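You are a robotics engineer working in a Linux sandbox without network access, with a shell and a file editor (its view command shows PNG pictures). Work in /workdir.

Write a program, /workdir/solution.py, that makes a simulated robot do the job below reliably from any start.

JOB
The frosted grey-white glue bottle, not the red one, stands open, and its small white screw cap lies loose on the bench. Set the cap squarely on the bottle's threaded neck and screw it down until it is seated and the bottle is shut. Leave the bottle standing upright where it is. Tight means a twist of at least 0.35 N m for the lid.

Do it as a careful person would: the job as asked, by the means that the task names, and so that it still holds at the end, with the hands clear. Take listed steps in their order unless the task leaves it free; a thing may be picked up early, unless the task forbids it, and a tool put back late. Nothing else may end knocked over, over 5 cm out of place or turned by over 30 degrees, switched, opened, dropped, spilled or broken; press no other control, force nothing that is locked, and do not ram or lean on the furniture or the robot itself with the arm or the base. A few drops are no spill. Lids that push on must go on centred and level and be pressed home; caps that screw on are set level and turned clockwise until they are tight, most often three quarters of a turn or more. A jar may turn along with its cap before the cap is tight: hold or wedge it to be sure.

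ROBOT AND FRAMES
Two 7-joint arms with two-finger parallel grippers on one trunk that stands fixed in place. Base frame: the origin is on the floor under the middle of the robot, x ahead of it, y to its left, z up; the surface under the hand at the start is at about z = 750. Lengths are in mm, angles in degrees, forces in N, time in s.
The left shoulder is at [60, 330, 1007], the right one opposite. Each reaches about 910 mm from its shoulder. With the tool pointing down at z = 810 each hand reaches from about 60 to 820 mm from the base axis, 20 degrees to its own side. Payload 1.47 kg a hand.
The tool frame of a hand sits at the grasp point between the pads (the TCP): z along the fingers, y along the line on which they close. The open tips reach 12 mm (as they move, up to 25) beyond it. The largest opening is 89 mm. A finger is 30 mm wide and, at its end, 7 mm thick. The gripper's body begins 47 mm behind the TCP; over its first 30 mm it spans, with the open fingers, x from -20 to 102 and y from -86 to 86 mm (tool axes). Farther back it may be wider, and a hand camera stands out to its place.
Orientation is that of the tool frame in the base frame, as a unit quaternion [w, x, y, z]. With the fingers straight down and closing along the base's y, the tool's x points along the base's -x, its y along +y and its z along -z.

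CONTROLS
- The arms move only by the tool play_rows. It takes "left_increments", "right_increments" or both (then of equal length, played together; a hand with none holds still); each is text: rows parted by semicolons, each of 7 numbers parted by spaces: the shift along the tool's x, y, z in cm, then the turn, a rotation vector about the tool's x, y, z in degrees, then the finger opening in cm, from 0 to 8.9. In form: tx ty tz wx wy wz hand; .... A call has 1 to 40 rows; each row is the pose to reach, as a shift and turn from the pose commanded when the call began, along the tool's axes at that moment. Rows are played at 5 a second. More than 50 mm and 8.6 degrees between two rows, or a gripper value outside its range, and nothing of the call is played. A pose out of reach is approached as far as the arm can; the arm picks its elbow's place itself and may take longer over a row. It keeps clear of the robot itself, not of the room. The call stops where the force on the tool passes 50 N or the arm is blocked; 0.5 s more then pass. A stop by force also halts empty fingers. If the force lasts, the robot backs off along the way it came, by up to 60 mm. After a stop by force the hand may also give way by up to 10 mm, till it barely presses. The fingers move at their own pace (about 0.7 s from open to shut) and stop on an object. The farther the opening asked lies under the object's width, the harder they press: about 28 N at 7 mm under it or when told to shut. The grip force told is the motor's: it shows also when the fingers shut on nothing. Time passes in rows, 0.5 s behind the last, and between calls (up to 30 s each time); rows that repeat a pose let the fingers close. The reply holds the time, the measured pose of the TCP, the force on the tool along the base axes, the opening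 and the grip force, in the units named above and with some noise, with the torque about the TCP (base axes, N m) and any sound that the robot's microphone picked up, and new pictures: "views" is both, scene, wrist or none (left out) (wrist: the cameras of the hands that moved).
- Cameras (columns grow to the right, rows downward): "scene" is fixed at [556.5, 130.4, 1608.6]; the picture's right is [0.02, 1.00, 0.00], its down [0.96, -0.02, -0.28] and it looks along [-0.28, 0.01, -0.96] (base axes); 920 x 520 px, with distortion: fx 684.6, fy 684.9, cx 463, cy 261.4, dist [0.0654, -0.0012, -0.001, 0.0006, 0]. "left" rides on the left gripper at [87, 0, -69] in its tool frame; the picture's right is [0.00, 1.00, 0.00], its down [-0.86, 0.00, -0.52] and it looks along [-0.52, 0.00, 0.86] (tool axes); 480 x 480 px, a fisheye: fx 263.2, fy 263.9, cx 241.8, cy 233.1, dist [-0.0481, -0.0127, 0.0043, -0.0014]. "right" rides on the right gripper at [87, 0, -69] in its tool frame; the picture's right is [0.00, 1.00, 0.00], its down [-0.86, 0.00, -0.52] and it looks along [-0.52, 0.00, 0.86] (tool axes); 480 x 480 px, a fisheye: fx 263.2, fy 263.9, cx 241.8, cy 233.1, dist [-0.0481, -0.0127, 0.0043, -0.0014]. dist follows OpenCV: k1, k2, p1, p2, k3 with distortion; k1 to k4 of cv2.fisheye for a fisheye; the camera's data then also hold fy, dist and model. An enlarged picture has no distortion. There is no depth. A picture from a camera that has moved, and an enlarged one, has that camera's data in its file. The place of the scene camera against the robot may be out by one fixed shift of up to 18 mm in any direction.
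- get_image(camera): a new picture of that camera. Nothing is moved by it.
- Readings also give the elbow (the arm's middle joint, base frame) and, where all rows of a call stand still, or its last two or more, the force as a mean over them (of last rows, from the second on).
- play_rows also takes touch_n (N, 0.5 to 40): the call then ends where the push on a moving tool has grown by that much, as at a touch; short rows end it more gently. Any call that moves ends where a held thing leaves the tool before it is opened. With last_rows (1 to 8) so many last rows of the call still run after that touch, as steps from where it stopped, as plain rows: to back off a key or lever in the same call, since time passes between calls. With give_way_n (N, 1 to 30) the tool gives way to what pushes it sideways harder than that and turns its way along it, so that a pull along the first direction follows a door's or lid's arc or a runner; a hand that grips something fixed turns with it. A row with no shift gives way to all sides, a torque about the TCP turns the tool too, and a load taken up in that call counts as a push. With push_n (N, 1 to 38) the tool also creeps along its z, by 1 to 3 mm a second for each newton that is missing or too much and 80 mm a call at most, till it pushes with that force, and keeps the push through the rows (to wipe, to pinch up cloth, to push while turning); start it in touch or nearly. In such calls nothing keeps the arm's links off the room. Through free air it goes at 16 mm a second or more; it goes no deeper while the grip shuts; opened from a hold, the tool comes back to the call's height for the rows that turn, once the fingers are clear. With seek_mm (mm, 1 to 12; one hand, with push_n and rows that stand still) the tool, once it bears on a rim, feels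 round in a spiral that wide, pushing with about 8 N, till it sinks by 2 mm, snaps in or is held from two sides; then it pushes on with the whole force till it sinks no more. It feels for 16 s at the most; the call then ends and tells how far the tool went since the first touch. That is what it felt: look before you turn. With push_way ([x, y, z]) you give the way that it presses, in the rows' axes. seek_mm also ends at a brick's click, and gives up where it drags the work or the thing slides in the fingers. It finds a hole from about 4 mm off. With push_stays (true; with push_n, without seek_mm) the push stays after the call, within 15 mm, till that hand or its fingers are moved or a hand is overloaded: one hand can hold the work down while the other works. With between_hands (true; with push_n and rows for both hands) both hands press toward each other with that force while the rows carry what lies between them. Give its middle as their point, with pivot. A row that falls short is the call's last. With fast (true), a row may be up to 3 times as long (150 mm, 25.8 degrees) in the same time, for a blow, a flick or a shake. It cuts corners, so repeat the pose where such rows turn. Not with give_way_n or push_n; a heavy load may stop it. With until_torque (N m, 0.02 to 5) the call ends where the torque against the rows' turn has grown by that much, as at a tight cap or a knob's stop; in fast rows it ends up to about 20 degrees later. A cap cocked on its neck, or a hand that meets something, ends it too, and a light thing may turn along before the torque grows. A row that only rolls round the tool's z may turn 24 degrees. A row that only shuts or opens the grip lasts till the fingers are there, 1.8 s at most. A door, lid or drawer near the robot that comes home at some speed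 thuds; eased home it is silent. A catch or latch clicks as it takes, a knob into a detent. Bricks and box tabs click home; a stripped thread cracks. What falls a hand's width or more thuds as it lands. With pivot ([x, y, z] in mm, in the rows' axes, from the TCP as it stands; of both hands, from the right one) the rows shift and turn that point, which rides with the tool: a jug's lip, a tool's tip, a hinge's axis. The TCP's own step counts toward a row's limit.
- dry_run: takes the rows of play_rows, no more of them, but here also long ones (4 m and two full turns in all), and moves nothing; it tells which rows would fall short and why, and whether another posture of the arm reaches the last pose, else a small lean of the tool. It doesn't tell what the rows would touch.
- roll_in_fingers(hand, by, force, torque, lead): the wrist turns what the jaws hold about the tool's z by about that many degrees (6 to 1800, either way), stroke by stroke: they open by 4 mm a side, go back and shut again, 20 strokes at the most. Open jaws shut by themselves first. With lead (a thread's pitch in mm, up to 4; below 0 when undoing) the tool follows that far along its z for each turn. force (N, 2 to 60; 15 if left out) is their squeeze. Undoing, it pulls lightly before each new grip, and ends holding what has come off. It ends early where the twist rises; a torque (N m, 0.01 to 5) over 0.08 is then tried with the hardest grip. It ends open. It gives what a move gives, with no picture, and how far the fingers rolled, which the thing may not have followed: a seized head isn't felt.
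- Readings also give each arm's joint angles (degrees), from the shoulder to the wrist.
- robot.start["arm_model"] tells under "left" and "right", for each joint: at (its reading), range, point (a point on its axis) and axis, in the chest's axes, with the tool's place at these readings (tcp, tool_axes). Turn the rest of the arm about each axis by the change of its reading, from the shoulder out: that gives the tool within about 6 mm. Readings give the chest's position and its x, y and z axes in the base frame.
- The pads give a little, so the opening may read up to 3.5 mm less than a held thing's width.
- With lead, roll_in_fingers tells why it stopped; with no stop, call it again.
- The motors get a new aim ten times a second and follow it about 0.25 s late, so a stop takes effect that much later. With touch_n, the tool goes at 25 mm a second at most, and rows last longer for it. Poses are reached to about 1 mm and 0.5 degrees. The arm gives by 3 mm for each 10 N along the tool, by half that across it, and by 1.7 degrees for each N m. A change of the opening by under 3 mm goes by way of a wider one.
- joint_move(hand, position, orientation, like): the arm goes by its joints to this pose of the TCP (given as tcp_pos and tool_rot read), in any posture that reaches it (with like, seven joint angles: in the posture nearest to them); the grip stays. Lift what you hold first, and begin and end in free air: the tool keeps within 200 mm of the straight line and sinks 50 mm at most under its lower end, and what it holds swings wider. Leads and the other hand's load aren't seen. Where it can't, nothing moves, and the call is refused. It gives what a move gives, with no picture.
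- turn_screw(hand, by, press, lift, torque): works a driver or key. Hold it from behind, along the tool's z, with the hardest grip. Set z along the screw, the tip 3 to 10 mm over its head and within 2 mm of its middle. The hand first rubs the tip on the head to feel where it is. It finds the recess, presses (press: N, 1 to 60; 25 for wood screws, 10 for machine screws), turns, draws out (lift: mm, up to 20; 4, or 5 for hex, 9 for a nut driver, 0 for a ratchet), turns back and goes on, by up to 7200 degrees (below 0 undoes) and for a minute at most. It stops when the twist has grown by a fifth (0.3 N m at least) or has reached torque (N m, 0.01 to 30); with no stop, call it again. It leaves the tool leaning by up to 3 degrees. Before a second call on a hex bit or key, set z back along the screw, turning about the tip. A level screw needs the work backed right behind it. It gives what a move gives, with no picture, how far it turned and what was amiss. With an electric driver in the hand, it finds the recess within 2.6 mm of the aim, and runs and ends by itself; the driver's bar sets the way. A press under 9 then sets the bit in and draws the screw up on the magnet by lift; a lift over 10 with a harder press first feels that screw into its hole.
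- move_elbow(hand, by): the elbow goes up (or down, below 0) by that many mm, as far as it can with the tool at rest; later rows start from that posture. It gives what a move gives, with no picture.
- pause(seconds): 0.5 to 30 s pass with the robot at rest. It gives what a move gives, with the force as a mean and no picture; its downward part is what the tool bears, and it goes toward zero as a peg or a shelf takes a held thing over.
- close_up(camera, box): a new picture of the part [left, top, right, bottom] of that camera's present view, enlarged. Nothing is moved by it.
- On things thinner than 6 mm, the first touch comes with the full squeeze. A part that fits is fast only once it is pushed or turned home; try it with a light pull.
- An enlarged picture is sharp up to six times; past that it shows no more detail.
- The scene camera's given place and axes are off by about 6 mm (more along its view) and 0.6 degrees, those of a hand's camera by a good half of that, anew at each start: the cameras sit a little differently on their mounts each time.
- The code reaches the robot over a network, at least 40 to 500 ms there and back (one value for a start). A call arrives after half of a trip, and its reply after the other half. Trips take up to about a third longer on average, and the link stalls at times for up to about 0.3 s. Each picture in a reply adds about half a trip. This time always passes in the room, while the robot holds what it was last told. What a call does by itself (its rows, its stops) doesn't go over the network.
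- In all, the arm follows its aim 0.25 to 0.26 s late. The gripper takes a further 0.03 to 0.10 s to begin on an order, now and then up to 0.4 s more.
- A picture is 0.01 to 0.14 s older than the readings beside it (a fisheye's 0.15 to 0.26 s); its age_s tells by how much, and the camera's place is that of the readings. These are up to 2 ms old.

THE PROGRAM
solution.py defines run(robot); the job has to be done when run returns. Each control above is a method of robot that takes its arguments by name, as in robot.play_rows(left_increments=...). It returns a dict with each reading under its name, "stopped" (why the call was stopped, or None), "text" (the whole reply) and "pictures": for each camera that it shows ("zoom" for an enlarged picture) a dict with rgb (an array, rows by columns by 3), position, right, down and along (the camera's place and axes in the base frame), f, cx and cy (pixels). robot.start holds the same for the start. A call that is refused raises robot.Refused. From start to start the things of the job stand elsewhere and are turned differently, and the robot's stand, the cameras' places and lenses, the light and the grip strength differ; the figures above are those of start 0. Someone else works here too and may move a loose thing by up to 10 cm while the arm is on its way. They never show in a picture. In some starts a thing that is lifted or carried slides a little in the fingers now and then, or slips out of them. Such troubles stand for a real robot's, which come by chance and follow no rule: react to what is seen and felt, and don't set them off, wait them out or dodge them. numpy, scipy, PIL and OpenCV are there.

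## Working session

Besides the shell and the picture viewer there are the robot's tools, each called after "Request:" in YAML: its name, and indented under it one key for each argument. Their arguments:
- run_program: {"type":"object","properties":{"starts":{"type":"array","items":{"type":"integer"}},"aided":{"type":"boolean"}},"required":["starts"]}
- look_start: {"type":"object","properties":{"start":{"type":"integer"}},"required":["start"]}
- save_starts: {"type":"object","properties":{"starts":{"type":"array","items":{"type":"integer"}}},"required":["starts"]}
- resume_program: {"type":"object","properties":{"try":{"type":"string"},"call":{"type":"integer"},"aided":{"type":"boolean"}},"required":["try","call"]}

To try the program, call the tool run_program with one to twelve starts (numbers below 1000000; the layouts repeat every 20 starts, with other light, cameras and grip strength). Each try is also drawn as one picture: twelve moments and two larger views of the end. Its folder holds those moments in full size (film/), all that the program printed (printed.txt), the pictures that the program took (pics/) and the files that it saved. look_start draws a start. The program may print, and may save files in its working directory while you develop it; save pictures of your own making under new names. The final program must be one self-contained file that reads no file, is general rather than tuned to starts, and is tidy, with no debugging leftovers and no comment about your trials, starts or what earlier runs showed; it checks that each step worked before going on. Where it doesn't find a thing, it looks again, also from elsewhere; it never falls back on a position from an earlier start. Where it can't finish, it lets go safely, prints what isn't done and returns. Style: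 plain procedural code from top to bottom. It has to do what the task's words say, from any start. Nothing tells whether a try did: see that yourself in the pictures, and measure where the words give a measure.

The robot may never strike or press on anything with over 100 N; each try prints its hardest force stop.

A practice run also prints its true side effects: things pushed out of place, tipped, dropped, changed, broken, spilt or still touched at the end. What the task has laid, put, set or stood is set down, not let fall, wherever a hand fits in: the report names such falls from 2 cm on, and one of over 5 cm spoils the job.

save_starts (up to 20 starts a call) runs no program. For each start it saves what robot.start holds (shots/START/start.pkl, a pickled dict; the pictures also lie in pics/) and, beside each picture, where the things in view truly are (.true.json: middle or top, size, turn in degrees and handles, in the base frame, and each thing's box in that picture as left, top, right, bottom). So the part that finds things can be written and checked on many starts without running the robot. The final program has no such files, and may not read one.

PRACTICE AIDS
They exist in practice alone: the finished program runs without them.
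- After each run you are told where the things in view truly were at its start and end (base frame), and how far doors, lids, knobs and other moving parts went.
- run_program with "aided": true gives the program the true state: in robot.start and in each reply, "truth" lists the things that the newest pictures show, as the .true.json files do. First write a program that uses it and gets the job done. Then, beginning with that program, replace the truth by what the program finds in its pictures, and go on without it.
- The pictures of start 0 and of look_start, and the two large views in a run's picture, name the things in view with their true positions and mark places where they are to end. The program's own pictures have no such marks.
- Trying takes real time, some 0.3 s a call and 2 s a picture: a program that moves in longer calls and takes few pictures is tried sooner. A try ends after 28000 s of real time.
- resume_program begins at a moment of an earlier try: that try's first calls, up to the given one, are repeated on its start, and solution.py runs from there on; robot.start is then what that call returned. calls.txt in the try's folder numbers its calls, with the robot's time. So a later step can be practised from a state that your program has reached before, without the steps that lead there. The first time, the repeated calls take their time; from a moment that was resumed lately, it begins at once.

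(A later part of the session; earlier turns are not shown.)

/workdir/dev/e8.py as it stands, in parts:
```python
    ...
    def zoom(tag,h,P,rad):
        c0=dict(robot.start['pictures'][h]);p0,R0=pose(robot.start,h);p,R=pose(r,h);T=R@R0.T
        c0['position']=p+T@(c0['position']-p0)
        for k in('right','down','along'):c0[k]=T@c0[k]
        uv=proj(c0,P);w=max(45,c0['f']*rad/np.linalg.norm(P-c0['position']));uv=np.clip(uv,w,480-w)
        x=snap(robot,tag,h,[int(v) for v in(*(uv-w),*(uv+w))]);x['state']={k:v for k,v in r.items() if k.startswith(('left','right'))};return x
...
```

View /workdir/pics/x120.png

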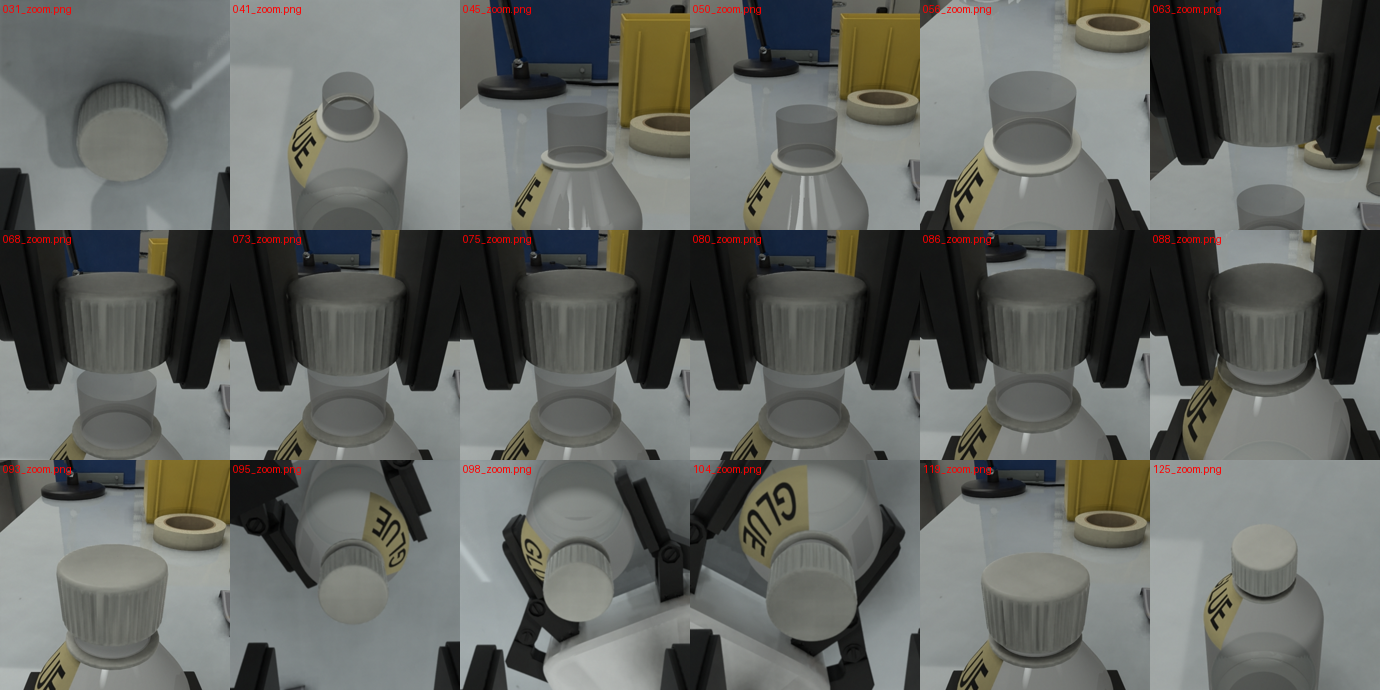

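Request:
run_program:
  starts: [131,132,133,134,135,136,137,138,140,141,146,159]
  aided: false

```text
start 131: the program ran to its end; ended at 194 s after 80 calls; force stops 0; side effects: none; picture: runs/029_start131/film.png
truly, at the start (base frame, mm): glue bottle middle [336.0, 202.0, 811.0], turned -46.0 degrees; lid middle [420.0, -20.0, 758.0], turned 90.0 degrees; frosted plastic cup middle [609.0, 433.0, 793.0], turned 90.0 degrees; masking tape middle [545.0, 570.0, 762.0], turned 90.0 degrees; bag of spare wheels middle [592.0, 332.0, 754.0]; lid middle [650.0, 200.0, 878.0], turned 46.0 degrees; domed cream lid middle [666.0, 341.0, 779.0], turned 90.0 degrees; hand cream pot middle [666.0, 341.0, 759.0], turned 90.0 degrees; taped flap dish middle [697.0, 444.0, 756.0], turned 90.0 degrees; hair tie middle [667.0, 344.0, 752.0]; reject bin middle [595.0, 720.0, 813.0], turned 90.0 degrees; glue remover bottle middle [650.0, 200.0, 816.0], turned 46.0 degrees; glue-stained reject hull middle [693.0, 16.0, 767.0], turned 152.0 degrees; tank hull middle [710.0, 55.0, 759.0], turned 151.0 degrees; wheel dish middle [743.0, 329.0, 757.0], turned 90.0 degrees
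truly, at the end (base frame, mm): glue bottle middle [336.0, 202.0, 811.0], turned -46.0 degrees; lid middle [336.0, 202.0, 869.0], turned 167.0 degrees; lid middle [650.0, 200.0, 878.0], turned 46.0 degrees; glue remover bottle middle [650.0, 200.0, 816.0], turned 46.0 degrees; glue-stained reject hull middle [693.0, 16.0, 767.0], turned 152.0 degrees; bag of spare wheels middle [592.0, 332.0, 754.0]; tank hull middle [710.0, 55.0, 759.0], turned 151.0 degrees; frosted plastic cup middle [609.0, 433.0, 793.0], turned 90.0 degrees; domed cream lid middle [666.0, 341.0, 779.0], turned 90.0 degrees; hand cream pot middle [666.0, 341.0, 759.0], turned 90.0 degrees; hair tie middle [667.0, 344.0, 752.0]
truly, parts that move: dial turns from 0 (shut) to 355 (open) degrees: 0 at the start, 0 to 0 on the way, 0 at the end; drying fan vanes turns from 0 (shut) to 180 (open) degrees: 0 at the start, 0 to 0 on the way, 0 at the end; drying fan speed dial turns from 0 (shut) to 120 (open) degrees: 0 at the start, 0 to 0 on the way, 0 at the end

start 132: the program ran to its end; ended at 191 s after 83 calls; force stops 0; side effects: none; picture: runs/029_start132/film.png
truly, at the start (base frame, mm): glue bottle middle [331.0, -7.0, 811.0], turned -102.0 degrees; lid middle [700.0, 150.0, 878.0], turned 46.0 degrees; lid middle [470.0, -70.0, 758.0], turned 90.0 degrees; glue remover bottle middle [700.0, 150.0, 816.0], turned 46.0 degrees; bag of spare wheels middle [642.0, 282.0, 754.0]; frosted plastic cup middle [659.0, 383.0, 793.0], turned 90.0 degrees; domed cream lid middle [716.0, 291.0, 779.0], turned 90.0 degrees; hand cream pot middle [716.0, 291.0, 759.0], turned 90.0 degrees; hair tie middle [717.0, 294.0, 752.0]; dial middle [610.0, -510.0, 798.0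], turned to 0.0 degrees (shut 0.0, open 355.0); glue-stained reject hull middle [743.0, -34.0, 767.0], turned 152.0 degrees
truly, at the end (base frame, mm): glue bottle middle [330.0, -6.0, 811.0], turned -102.0 degrees; lid middle [330.0, -6.0, 869.0], turned -141.0 degrees; lid middle [700.0, 150.0, 878.0], turned 46.0 degrees; glue remover bottle middle [700.0, 150.0, 816.0], turned 46.0 degrees; bag of spare wheels middle [642.0, 282.0, 754.0]; frosted plastic cup middle [659.0, 383.0, 793.0], turned 90.0 degrees; domed cream lid middle [716.0, 291.0, 779.0], turned 90.0 degrees; hand cream pot middle [716.0, 291.0, 759.0], turned 90.0 degrees; hair tie middle [717.0, 294.0, 752.0]; glue-stained reject hull middle [743.0, -34.0, 767.0], turned 152.0 degrees
truly, parts that move: dial turns from 0 (shut) to 355 (open) degrees: 0 at the start, 0 to 0 on the way, 0 at the end

start 133: the program ran to its end; ended at 190 s after 83 calls; force stops 0; side effects: none; picture: runs/029_start133/film.png
truly, at the start (base frame, mm): glue bottle middle [458.0, 87.0, 811.0], turned 133.0 degrees; lid middle [750.0, 200.0, 878.0], turned 46.0 degrees; bag of spare wheels middle [692.0, 332.0, 754.0]; lid middle [520.0, -20.0, 758.0], turned 90.0 degrees; glue remover bottle middle [750.0, 200.0, 816.0], turned 46.0 degrees; frosted plastic cup middle [709.0, 433.0, 793.0], turned 90.0 degrees; domed cream lid middle [766.0, 341.0, 779.0], turned 90.0 degrees; hand cream pot middle [766.0, 341.0, 759.0], turned 90.0 degrees; hair tie middle [767.0, 344.0, 752.0]; masking tape middle [645.0, 570.0, 762.0], turned 90.0 degrees; taped flap dish middle [797.0, 444.0, 756.0], turned 90.0 degrees; wheel dish middle [843.0, 330.0, 757.0], turned 90.0 degrees
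truly, at the end (base frame, mm): glue bottle middle [458.0, 87.0, 811.0], turned 132.0 degrees; lid middle [458.0, 87.0, 869.0], turned 147.0 degrees; lid middle [750.0, 200.0, 878.0], turned 46.0 degrees; glue remover bottle middle [750.0, 200.0, 816.0], turned 46.0 degrees; glue-stained reject hull middle [793.0, 16.0, 767.0], turned 152.0 degrees; tank hull middle [810.0, 55.0, 759.0], turned 151.0 degrees; bag of spare wheels middle [692.0, 332.0, 754.0]
truly, parts that move: dial turns from 0 (shut) to 355 (open) degrees: 0 at the start, 0 to 0 on the way, 0 at the end; drying fan vanes turns from 0 (shut) to 180 (open) degrees: 0 at the start, 0 to 0 on the way, 0 at the end

start 134: the program ran to its end; ended at 179 s after 85 calls; force stops 0; side effects: none; picture: runs/029_start134/film.png
truly, at the start (base frame, mm): glue bottle middle [456.0, 135.0, 811.0], turned -49.0 degrees; lid middle [420.0, -20.0, 758.0], turned 90.0 degrees; lid middle [650.0, 200.0, 878.0], turned 46.0 degrees; bag of spare wheels middle [592.0, 332.0, 754.0]; glue remover bottle middle [650.0, 200.0, 816.0], turned 46.0 degrees; frosted plastic cup middle [609.0, 433.0, 793.0], turned 90.0 degrees; glue-stained reject hull middle [693.0, 16.0, 767.0], turned 152.0 degrees; domed cream lid middle [666.0, 341.0, 779.0], turned 90.0 degrees; hand cream pot middle [666.0, 341.0, 759.0], turned 90.0 degrees
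truly, at the end (base frame, mm): glue bottle middle [456.0, 135.0, 811.0], turned -49.0 degrees; lid middle [456.0, 135.0, 869.0], turned 143.0 degrees; lid middle [650.0, 200.0, 878.0], turned 46.0 degrees; glue remover bottle middle [650.0, 200.0, 816.0], turned 46.0 degrees; glue-stained reject hull middle [693.0, 16.0, 767.0], turned 152.0 degrees; tank hull middle [710.0, 54.0, 759.0], turned 151.0 degrees; bag of spare wheels middle [592.0, 332.0, 754.0]; domed cream lid middle [666.0, 341.0, 779.0], turned 90.0 degrees; hand cream pot middle [666.0, 341.0, 759.0], turned 90.0 degrees; hair tie middle [667.0, 344.0, 752.0]; frosted plastic cup middle [609.0, 433.0, 793.0], turned 90.0 degrees; spare wheel middle [727.0, 305.0, 753.0], turned 90.0 degrees; taped toothpick middle [751.0, 238.0, 752.0], turned -173.0 degrees; spare wheel middle [751.0, 282.0, 751.0], turned 90.0 degrees; rolled tape stub middle [715.0, 345.0, 754.0], turned 93.0 degrees; armour plate middle [725.0, 331.0, 752.0], turned 130.0 degrees
truly, parts that move: dial turns from 0 (shut) to 355 (open) degrees: 0 at the start, 0 to 0 on the way, 0 at the end; drying fan vanes turns from 0 (shut) to 180 (open) degrees: 0 at the start, 0 to 0 on the way, 0 at the end; drying fan speed dial turns from 0 (shut) to 120 (open) degrees: 0 at the start, 0 to 0 on the way, 0 at the end

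start 135: the program ran to its end; ended at 200 s after 86 calls; force stops 0; side effects: none; picture: runs/029_start135/film.png
truly, at the start (base frame, mm): glue bottle middle [485.0, 96.0, 811.0], turned -141.0 degrees; lid middle [470.0, -70.0, 758.0], turned 90.0 degrees; lid middle [700.0, 150.0, 878.0], turned 46.0 degrees; bag of spare wheels middle [642.0, 282.0, 754.0]; glue remover bottle middle [700.0, 150.0, 816.0], turned 46.0 degrees; frosted plastic cup middle [659.0, 383.0, 793.0], turned 90.0 degrees; domed cream lid middle [716.0, 291.0, 779.0], turned 90.0 degrees; hand cream pot middle [716.0, 291.0, 759.0], turned 90.0 degrees; hair tie middle [717.0, 294.0, 752.0]; glue-stained reject hull middle [743.0, -34.0, 767.0], turned 152.0 degrees
truly, at the end (base frame, mm): glue bottle middle [485.0, 96.0, 811.0], turned -141.0 degrees; lid middle [485.0, 96.0, 869.0], turned 148.0 degrees; lid middle [700.0, 150.0, 878.0], turned 46.0 degrees; glue remover bottle middle [700.0, 150.0, 816.0], turned 46.0 degrees; glue-stained reject hull middle [743.0, -34.0, 767.0], turned 152.0 degrees; tank hull middle [760.0, 4.0, 759.0], turned 151.0 degrees; bag of spare wheels middle [642.0, 282.0, 754.0]; domed cream lid middle [716.0, 291.0, 779.0], turned 90.0 degrees; hand cream pot middle [716.0, 291.0, 759.0], turned 90.0 degrees; hair tie middle [717.0, 294.0, 752.0]; frosted plastic cup middle [659.0, 383.0, 793.0], turned 90.0 degrees; rolled tape stub middle [765.0, 295.0, 754.0], turned 93.0 degrees; taped toothpick middle [801.0, 188.0, 752.0], turned -173.0 degrees; wheel dish middle [793.0, 279.0, 757.0], turned 90.0 degrees; glue needle middle [870.0, 194.0, 788.0], turned 91.0 degrees
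truly, parts that move: dial turns from 0 (shut) to 355 (open) degrees: 0 at the start, 0 to 0 on the way, 0 at the end

start 136: the program ran to its end; ended at 209 s after 93 calls; force stops 0; side effects: none; picture: runs/029_start136/film.png
truly, at the start (base frame, mm): glue bottle middle [430.0, 201.0, 811.0], turned 168.0 degrees; lid middle [520.0, -120.0, 758.0], turned 90.0 degrees; lid middle [750.0, 100.0, 878.0], turned 46.0 degrees; glue-stained reject hull middle [794.0, -84.0, 767.0], turned 152.0 degrees; glue remover bottle middle [750.0, 100.0, 816.0], turned 46.0 degrees
truly, at the end (base frame, mm): glue bottle middle [430.0, 202.0, 811.0], turned 168.0 degrees; lid middle [430.0, 202.0, 869.0], turned 153.0 degrees; lid middle [750.0, 100.0, 878.0], turned 46.0 degrees; glue remover bottle middle [750.0, 100.0, 816.0], turned 46.0 degrees; bag of spare wheels middle [692.0, 232.0, 754.0]; frosted plastic cup middle [709.0, 333.0, 793.0], turned 90.0 degrees; domed cream lid middle [766.0, 241.0, 779.0], turned 90.0 degrees; hand cream pot middle [766.0, 241.0, 759.0], turned 90.0 degrees; masking tape middle [645.0, 470.0, 762.0], turned 90.0 degrees; glue-stained reject hull middle [794.0, -84.0, 767.0], turned 152.0 degrees; hair tie middle [767.0, 244.0, 752.0]; tank hull middle [810.0, -45.0, 759.0], turned 151.0 degrees

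start 137: the program ran to its end; ended at 200 s after 81 calls; force stops 0; side effects: none; picture: runs/029_start137/film.png
truly, at the start (base frame, mm): glue bottle middle [472.0, 330.0, 811.0], turned 20.0 degrees; lid middle [520.0, -20.0, 758.0], turned 90.0 degrees; masking tape middle [645.0, 570.0, 762.0], turned 90.0 degrees; frosted plastic cup middle [709.0, 433.0, 793.0], turned 90.0 degrees; bag of spare wheels middle [692.0, 332.0, 754.0]; lid middle [750.0, 200.0, 878.0], turned 46.0 degrees; glue-stained reject hull middle [793.0, 16.0, 767.0], turned 152.0 degrees; domed cream lid middle [766.0, 341.0, 779.0], turned 90.0 degrees; glue remover bottle middle [750.0, 200.0, 816.0], turned 46.0 degrees; reject bin middle [695.0, 720.0, 813.0], turned 90.0 degrees; hand cream pot middle [766.0, 341.0, 759.0], turned 90.0 degrees; hair tie middle [767.0, 344.0, 752.0]; tank hull middle [810.0, 54.0, 759.0], turned 151.0 degrees; taped flap dish middle [798.0, 443.0, 756.0], turned 90.0 degrees
truly, at the end (base frame, mm): glue bottle middle [472.0, 330.0, 811.0], turned 19.0 degrees; lid middle [472.0, 330.0, 869.0], turned 139.0 degrees; lid middle [750.0, 200.0, 878.0], turned 46.0 degrees; glue remover bottle middle [750.0, 200.0, 816.0], turned 46.0 degrees; bag of spare wheels middle [692.0, 332.0, 754.0]; frosted plastic cup middle [709.0, 433.0, 793.0], turned 90.0 degrees; domed cream lid middle [766.0, 341.0, 779.0], turned 90.0 degrees; hand cream pot middle [766.0, 341.0, 759.0], turned 90.0 degrees; masking tape middle [645.0, 570.0, 762.0], turned 90.0 degrees; hair tie middle [767.0, 344.0, 752.0]; glue-stained reject hull middle [793.0, 16.0, 767.0], turned 152.0 degrees; tank hull middle [810.0, 54.0, 759.0], turned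 151.0 degrees; rolled tape stub middle [815.0, 345.0, 754.0], turned 93.0 degrees; taped flap dish middle [798.0, 443.0, 756.0], turned 90.0 degrees; spare wheel middle [827.0, 305.0, 753.0], turned 90.0 degrees
truly, parts that move: dial turns from 0 (shut) to 355 (open) degrees: 0 at the start, 0 to 0 on the way, 0 at the end

start 138: the program ran to its end; ended at 175 s after 84 calls; force stops 0; side effects: none; picture: runs/029_start138/film.png
truly, at the start (base frame, mm): glue bottle middle [472.0, 202.0, 811.0], turned -165.0 degrees; lid middle [470.0, -20.0, 758.0], turned 90.0 degrees; lid middle [700.0, 200.0, 878.0], turned 46.0 degrees; bag of spare wheels middle [642.0, 332.0, 754.0]; glue remover bottle middle [700.0, 200.0, 816.0], turned 46.0 degrees
truly, at the end (base frame, mm): glue bottle middle [472.0, 202.0, 811.0], turned -165.0 degrees; lid middle [472.0, 202.0, 869.0], turned 149.0 degrees; lid middle [700.0, 200.0, 878.0], turned 46.0 degrees; glue remover bottle middle [700.0, 200.0, 816.0], turned 46.0 degrees; bag of spare wheels middle [642.0, 332.0, 754.0]; glue-stained reject hull middle [743.0, 16.0, 767.0], turned 152.0 degrees; tank hull middle [760.0, 55.0, 759.0], turned 151.0 degrees; domed cream lid middle [716.0, 341.0, 779.0], turned 90.0 degrees; frosted plastic cup middle [659.0, 433.0, 793.0], turned 90.0 degrees; hand cream pot middle [716.0, 341.0, 759.0], turned 90.0 degrees; hair tie middle [717.0, 344.0, 752.0]; hatch cover middle [717.0, 432.0, 752.0], turned 90.0 degrees; wheel dish middle [793.0, 330.0, 757.0], turned 90.0 degrees; taped toothpick middle [801.0, 239.0, 752.0], turned -173.0 degrees; mud flap middle [738.0, 429.0, 754.0], turned -171.0 degrees; mud flap middle [737.0,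 430.0, 752.0], turned 122.0 degrees
truly, parts that move: dial turns from 0 (shut) to 355 (open) degrees: 0 at the start, 0 to 0 on the way, 0 at the end; drying fan vanes turns from 0 (shut) to 180 (open) degrees: 0 at the start, 0 to 0 on the way, 0 at the end; drying fan speed dial turns from 0 (shut) to 120 (open) degrees: 0 at the start, 0 to 0 on the way, 0 at the end

start 140: the program ran to its end; ended at 207 s after 96 calls; force stops 0; side effects: none; picture: runs/029_start140/film.png
truly, at the start (base frame, mm): glue bottle middle [493.0, 156.0, 811.0], turned -90.0 degrees; lid middle [470.0, -20.0, 758.0], turned 90.0 degrees; lid middle [700.0, 200.0, 878.0], turned 46.0 degrees; glue-stained reject hull middle [743.0, 16.0, 767.0], turned 152.0 degrees; bag of spare wheels middle [642.0, 332.0, 754.0]; glue remover bottle middle [700.0, 200.0, 816.0], turned 46.0 degrees; tank hull middle [760.0, 54.0, 759.0], turned 151.0 degrees; dial middle [610.0, -460.0, 798.0], turned to 0.0 degrees (shut 0.0, open 355.0); frosted plastic cup middle [659.0, 433.0, 793.0], turned 90.0 degrees
truly, at the end (base frame, mm): glue bottle middle [494.0, 156.0, 811.0], turned -91.0 degrees; lid middle [494.0, 156.0, 869.0], turned 142.0 degrees; lid middle [700.0, 200.0, 878.0], turned 46.0 degrees; glue remover bottle middle [700.0, 200.0, 816.0], turned 46.0 degrees; glue-stained reject hull middle [743.0, 16.0, 767.0], turned 152.0 degrees; bag of spare wheels middle [642.0, 332.0, 754.0]; tank hull middle [760.0, 54.0, 759.0], turned 151.0 degrees; domed cream lid middle [716.0, 341.0, 779.0], turned 90.0 degrees; hand cream pot middle [716.0, 341.0, 759.0], turned 90.0 degrees; hair tie middle [717.0, 344.0, 752.0]; frosted plastic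 cup middle [659.0, 433.0, 793.0], turned 90.0 degrees; taped toothpick middle [801.0, 238.0, 752.0], turned -173.0 degrees; wheel dish middle [793.0, 329.0, 757.0], turned 90.0 degrees; hatch cover middle [718.0, 431.0, 752.0], turned 90.0 degrees
truly, parts that move: dial turns from 0 (shut) to 355 (open) degrees: 0 at the start, 0 to 0 on the way, 0 at the end; drying fan vanes turns from 0 (shut) to 180 (open) degrees: 0 at the start, 0 to 0 on the way, 0 at the end; drying fan speed dial turns from 0 (shut) to 120 (open) degrees: 0 at the start, 0 to 0 on the way, 0 at the end

start 141: the program ran to its end; ended at 198 s after 76 calls; force stops 0; side effects: none; picture: runs/029_start141/film.png
truly, at the start (base frame, mm): glue bottle middle [257.0, 219.0, 811.0], turned 43.0 degrees; lid middle [420.0, -20.0, 758.0], turned 90.0 degrees; frosted plastic cup middle [609.0, 433.0, 793.0], turned 90.0 degrees; lid middle [650.0, 200.0, 878.0], turned 46.0 degrees; masking tape middle [545.0, 570.0, 762.0], turned 90.0 degrees; bag of spare wheels middle [592.0, 332.0, 754.0]; glue-stained reject hull middle [693.0, 16.0, 767.0], turned 152.0 degrees; domed cream lid middle [666.0, 341.0, 779.0], turned 90.0 degrees; glue remover bottle middle [650.0, 200.0, 816.0], turned 46.0 degrees; hand cream pot middle [666.0, 341.0, 759.0], turned 90.0 degrees; tank hull middle [710.0, 54.0, 759.0], turned 151.0 degrees; hair tie middle [667.0, 344.0, 752.0]; taped flap dish middle [698.0, 443.0, 756.0], turned 90.0 degrees; reject bin middle [595.0, 720.0, 813.0], turned 90.0 degrees; rolled tape stub middle [715.0, 345.0, 754.0], turned 93.0 degrees; armour plate middle [724.0, 348.0, 752.0], turned 110.0 degrees
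truly, at the end (base frame, mm): glue bottle middle [257.0, 219.0, 811.0], turned 43.0 degrees; lid middle [257.0, 219.0, 869.0], turned -178.0 degrees; lid middle [650.0, 200.0, 878.0], turned 46.0 degrees; glue remover bottle middle [650.0, 200.0, 816.0], turned 46.0 degrees; bag of spare wheels middle [592.0, 332.0, 754.0]; glue-stained reject hull middle [693.0, 16.0, 767.0], turned 152.0 degrees; tank hull middle [710.0, 54.0, 759.0], turned 151.0 degrees; domed cream lid middle [666.0, 341.0, 779.0], turned 90.0 degrees; hand cream pot middle [666.0, 341.0, 759.0], turned 90.0 degrees
truly, parts that move: dial turns from 0 (shut) to 355 (open) degrees: 0 at the start, 0 to 0 on the way, 0 at the end; drying fan vanes turns from 0 (shut) to 180 (open) degrees: 0 at the start, 0 to 0 on the way, 0 at the end; drying fan speed dial turns from 0 (shut) to 120 (open) degrees: 0 at the start, 0 to 0 on the way, 0 at the end

start 146: the program ran to its end; ended at 174 s after 76 calls; force stops 0; side effects: none; picture: runs/029_start146/film.png
truly, at the start (base frame, mm): glue bottle middle [471.0, -176.0, 811.0], turned -106.0 degrees; drying fan vanes middle [483.0, -693.0, 1015.0], turned to 0.0 degrees (shut 0.0, open 180.0); dial middle [610.0, -510.0, 798.0], turned to 0.0 degrees (shut 0.0, open 355.0); curing timer middle [610.0, -510.0, 767.0], turned 100.0 degrees; lid middle [470.0, -70.0, 758.0], turned 90.0 degrees; drying fan middle [446.0, -712.0, 949.0], turned 117.0 degrees; drying fan speed dial middle [508.0, -680.0, 797.0], turned to 0.0 degrees (shut 0.0, open 120.0); lid middle [700.0, 150.0, 878.0], turned 46.0 degrees; glue remover bottle middle [700.0, 150.0, 816.0], turned 46.0 degrees
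truly, at the end (base frame, mm): glue bottle middle [470.0, -176.0, 811.0], turned -107.0 degrees; lid middle [470.0, -176.0, 869.0], turned -178.0 degrees; lid middle [700.0, 150.0, 878.0], turned 46.0 degrees; glue remover bottle middle [700.0, 150.0, 816.0], turned 46.0 degrees; glue-stained reject hull middle [743.0, -34.0, 767.0], turned 152.0 degrees; tank hull middle [760.0, 4.0, 759.0], turned 151.0 degrees; bag of spare wheels middle [642.0, 282.0, 754.0]; curing timer middle [610.0, -510.0, 767.0], turned 100.0 degrees; domed cream lid middle [716.0, 291.0, 779.0], turned 90.0 degrees
truly, parts that move: drying fan vanes turns from 0 (shut) to 180 (open) degrees: 0 at the start, 0 to 0 on the way, 0 at the end; dial turns from 0 (shut) to 355 (open) degrees: 0 at the start, 0 to 0 on the way, 0 at the end; drying fan speed dial turns from 0 (shut) to 120 (open) degrees: 0 at the start, 0 to 0 on the way, 0 at the end

start 159: the program ran to its end; ended at 213 s after 89 calls; force stops 0; side effects: none; picture: runs/029_start159/film.png
truly, at the start (base frame, mm): glue bottle middle [263.0, 72.0, 811.0], turned 170.0 degrees; lid middle [420.0, -70.0, 758.0], turned 90.0 degrees; lid middle [650.0, 150.0, 878.0], turned 46.0 degrees; glue remover bottle middle [650.0, 150.0, 816.0], turned 46.0 degrees; bag of spare wheels middle [592.0, 282.0, 754.0]
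truly, at the end (base frame, mm): glue bottle middle [264.0, 73.0, 811.0], turned 170.0 degrees; lid middle [264.0, 73.0, 869.0], turned -178.0 degrees; lid middle [650.0, 150.0, 878.0], turned 46.0 degrees; glue remover bottle middle [650.0, 150.0, 816.0], turned 46.0 degrees; glue-stained reject hull middle [693.0, -34.0, 767.0], turned 152.0 degrees; tank hull middle [710.0, 5.0, 759.0], turned 151.0 degrees
truly, parts that move: dial turns from 0 (shut) to 355 (open) degrees: 0 at the start, 0 to 0 on the way, 0 at the end; drying fan vanes turns from 0 (shut) to 180 (open) degrees: 0 at the start, 0 to 0 on the way, 0 at the end
```

```bash
cd /workdir && for d in runs/029_start*; do echo "== $d: $(cat $d/printed.txt)"; done; cmp solution.py dev/main.py && cmp solution.py runs/029_start159/solution.py && echo same
python3 - <<'E'
import glob,os
from PIL import Image, ImageDraw
ds=sorted(glob.glob('runs/02[89]_start*'))
s=170
im=Image.new('RGB',(8*s,6*s))
for i,d in enumerate(ds):
    z=sorted(glob.glob(d+'/pics/*zoom.png'))[-2:]
    for j,f in enumerate(z):
        a=Image.open(f).convert('RGB').resize((s,s));ImageDraw.Draw(a).text((3,3),d[-3:],fill=(255,0,0))
        k=2*i+j;im.paste(a,(k%8*s,k//8*s))
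im.save('pics/ends_028_029.png')
E
```

```text
== runs/029_start131: 
== runs/029_start132: 
== runs/029_start133: 
== runs/029_start134: 
== runs/029_start135: 
== runs/029_start136: 
== runs/029_start137: 
== runs/029_start138: 
== runs/029_start140: 
== runs/029_start141: 
== runs/029_start146: 
== runs/029_start159: 
same
```

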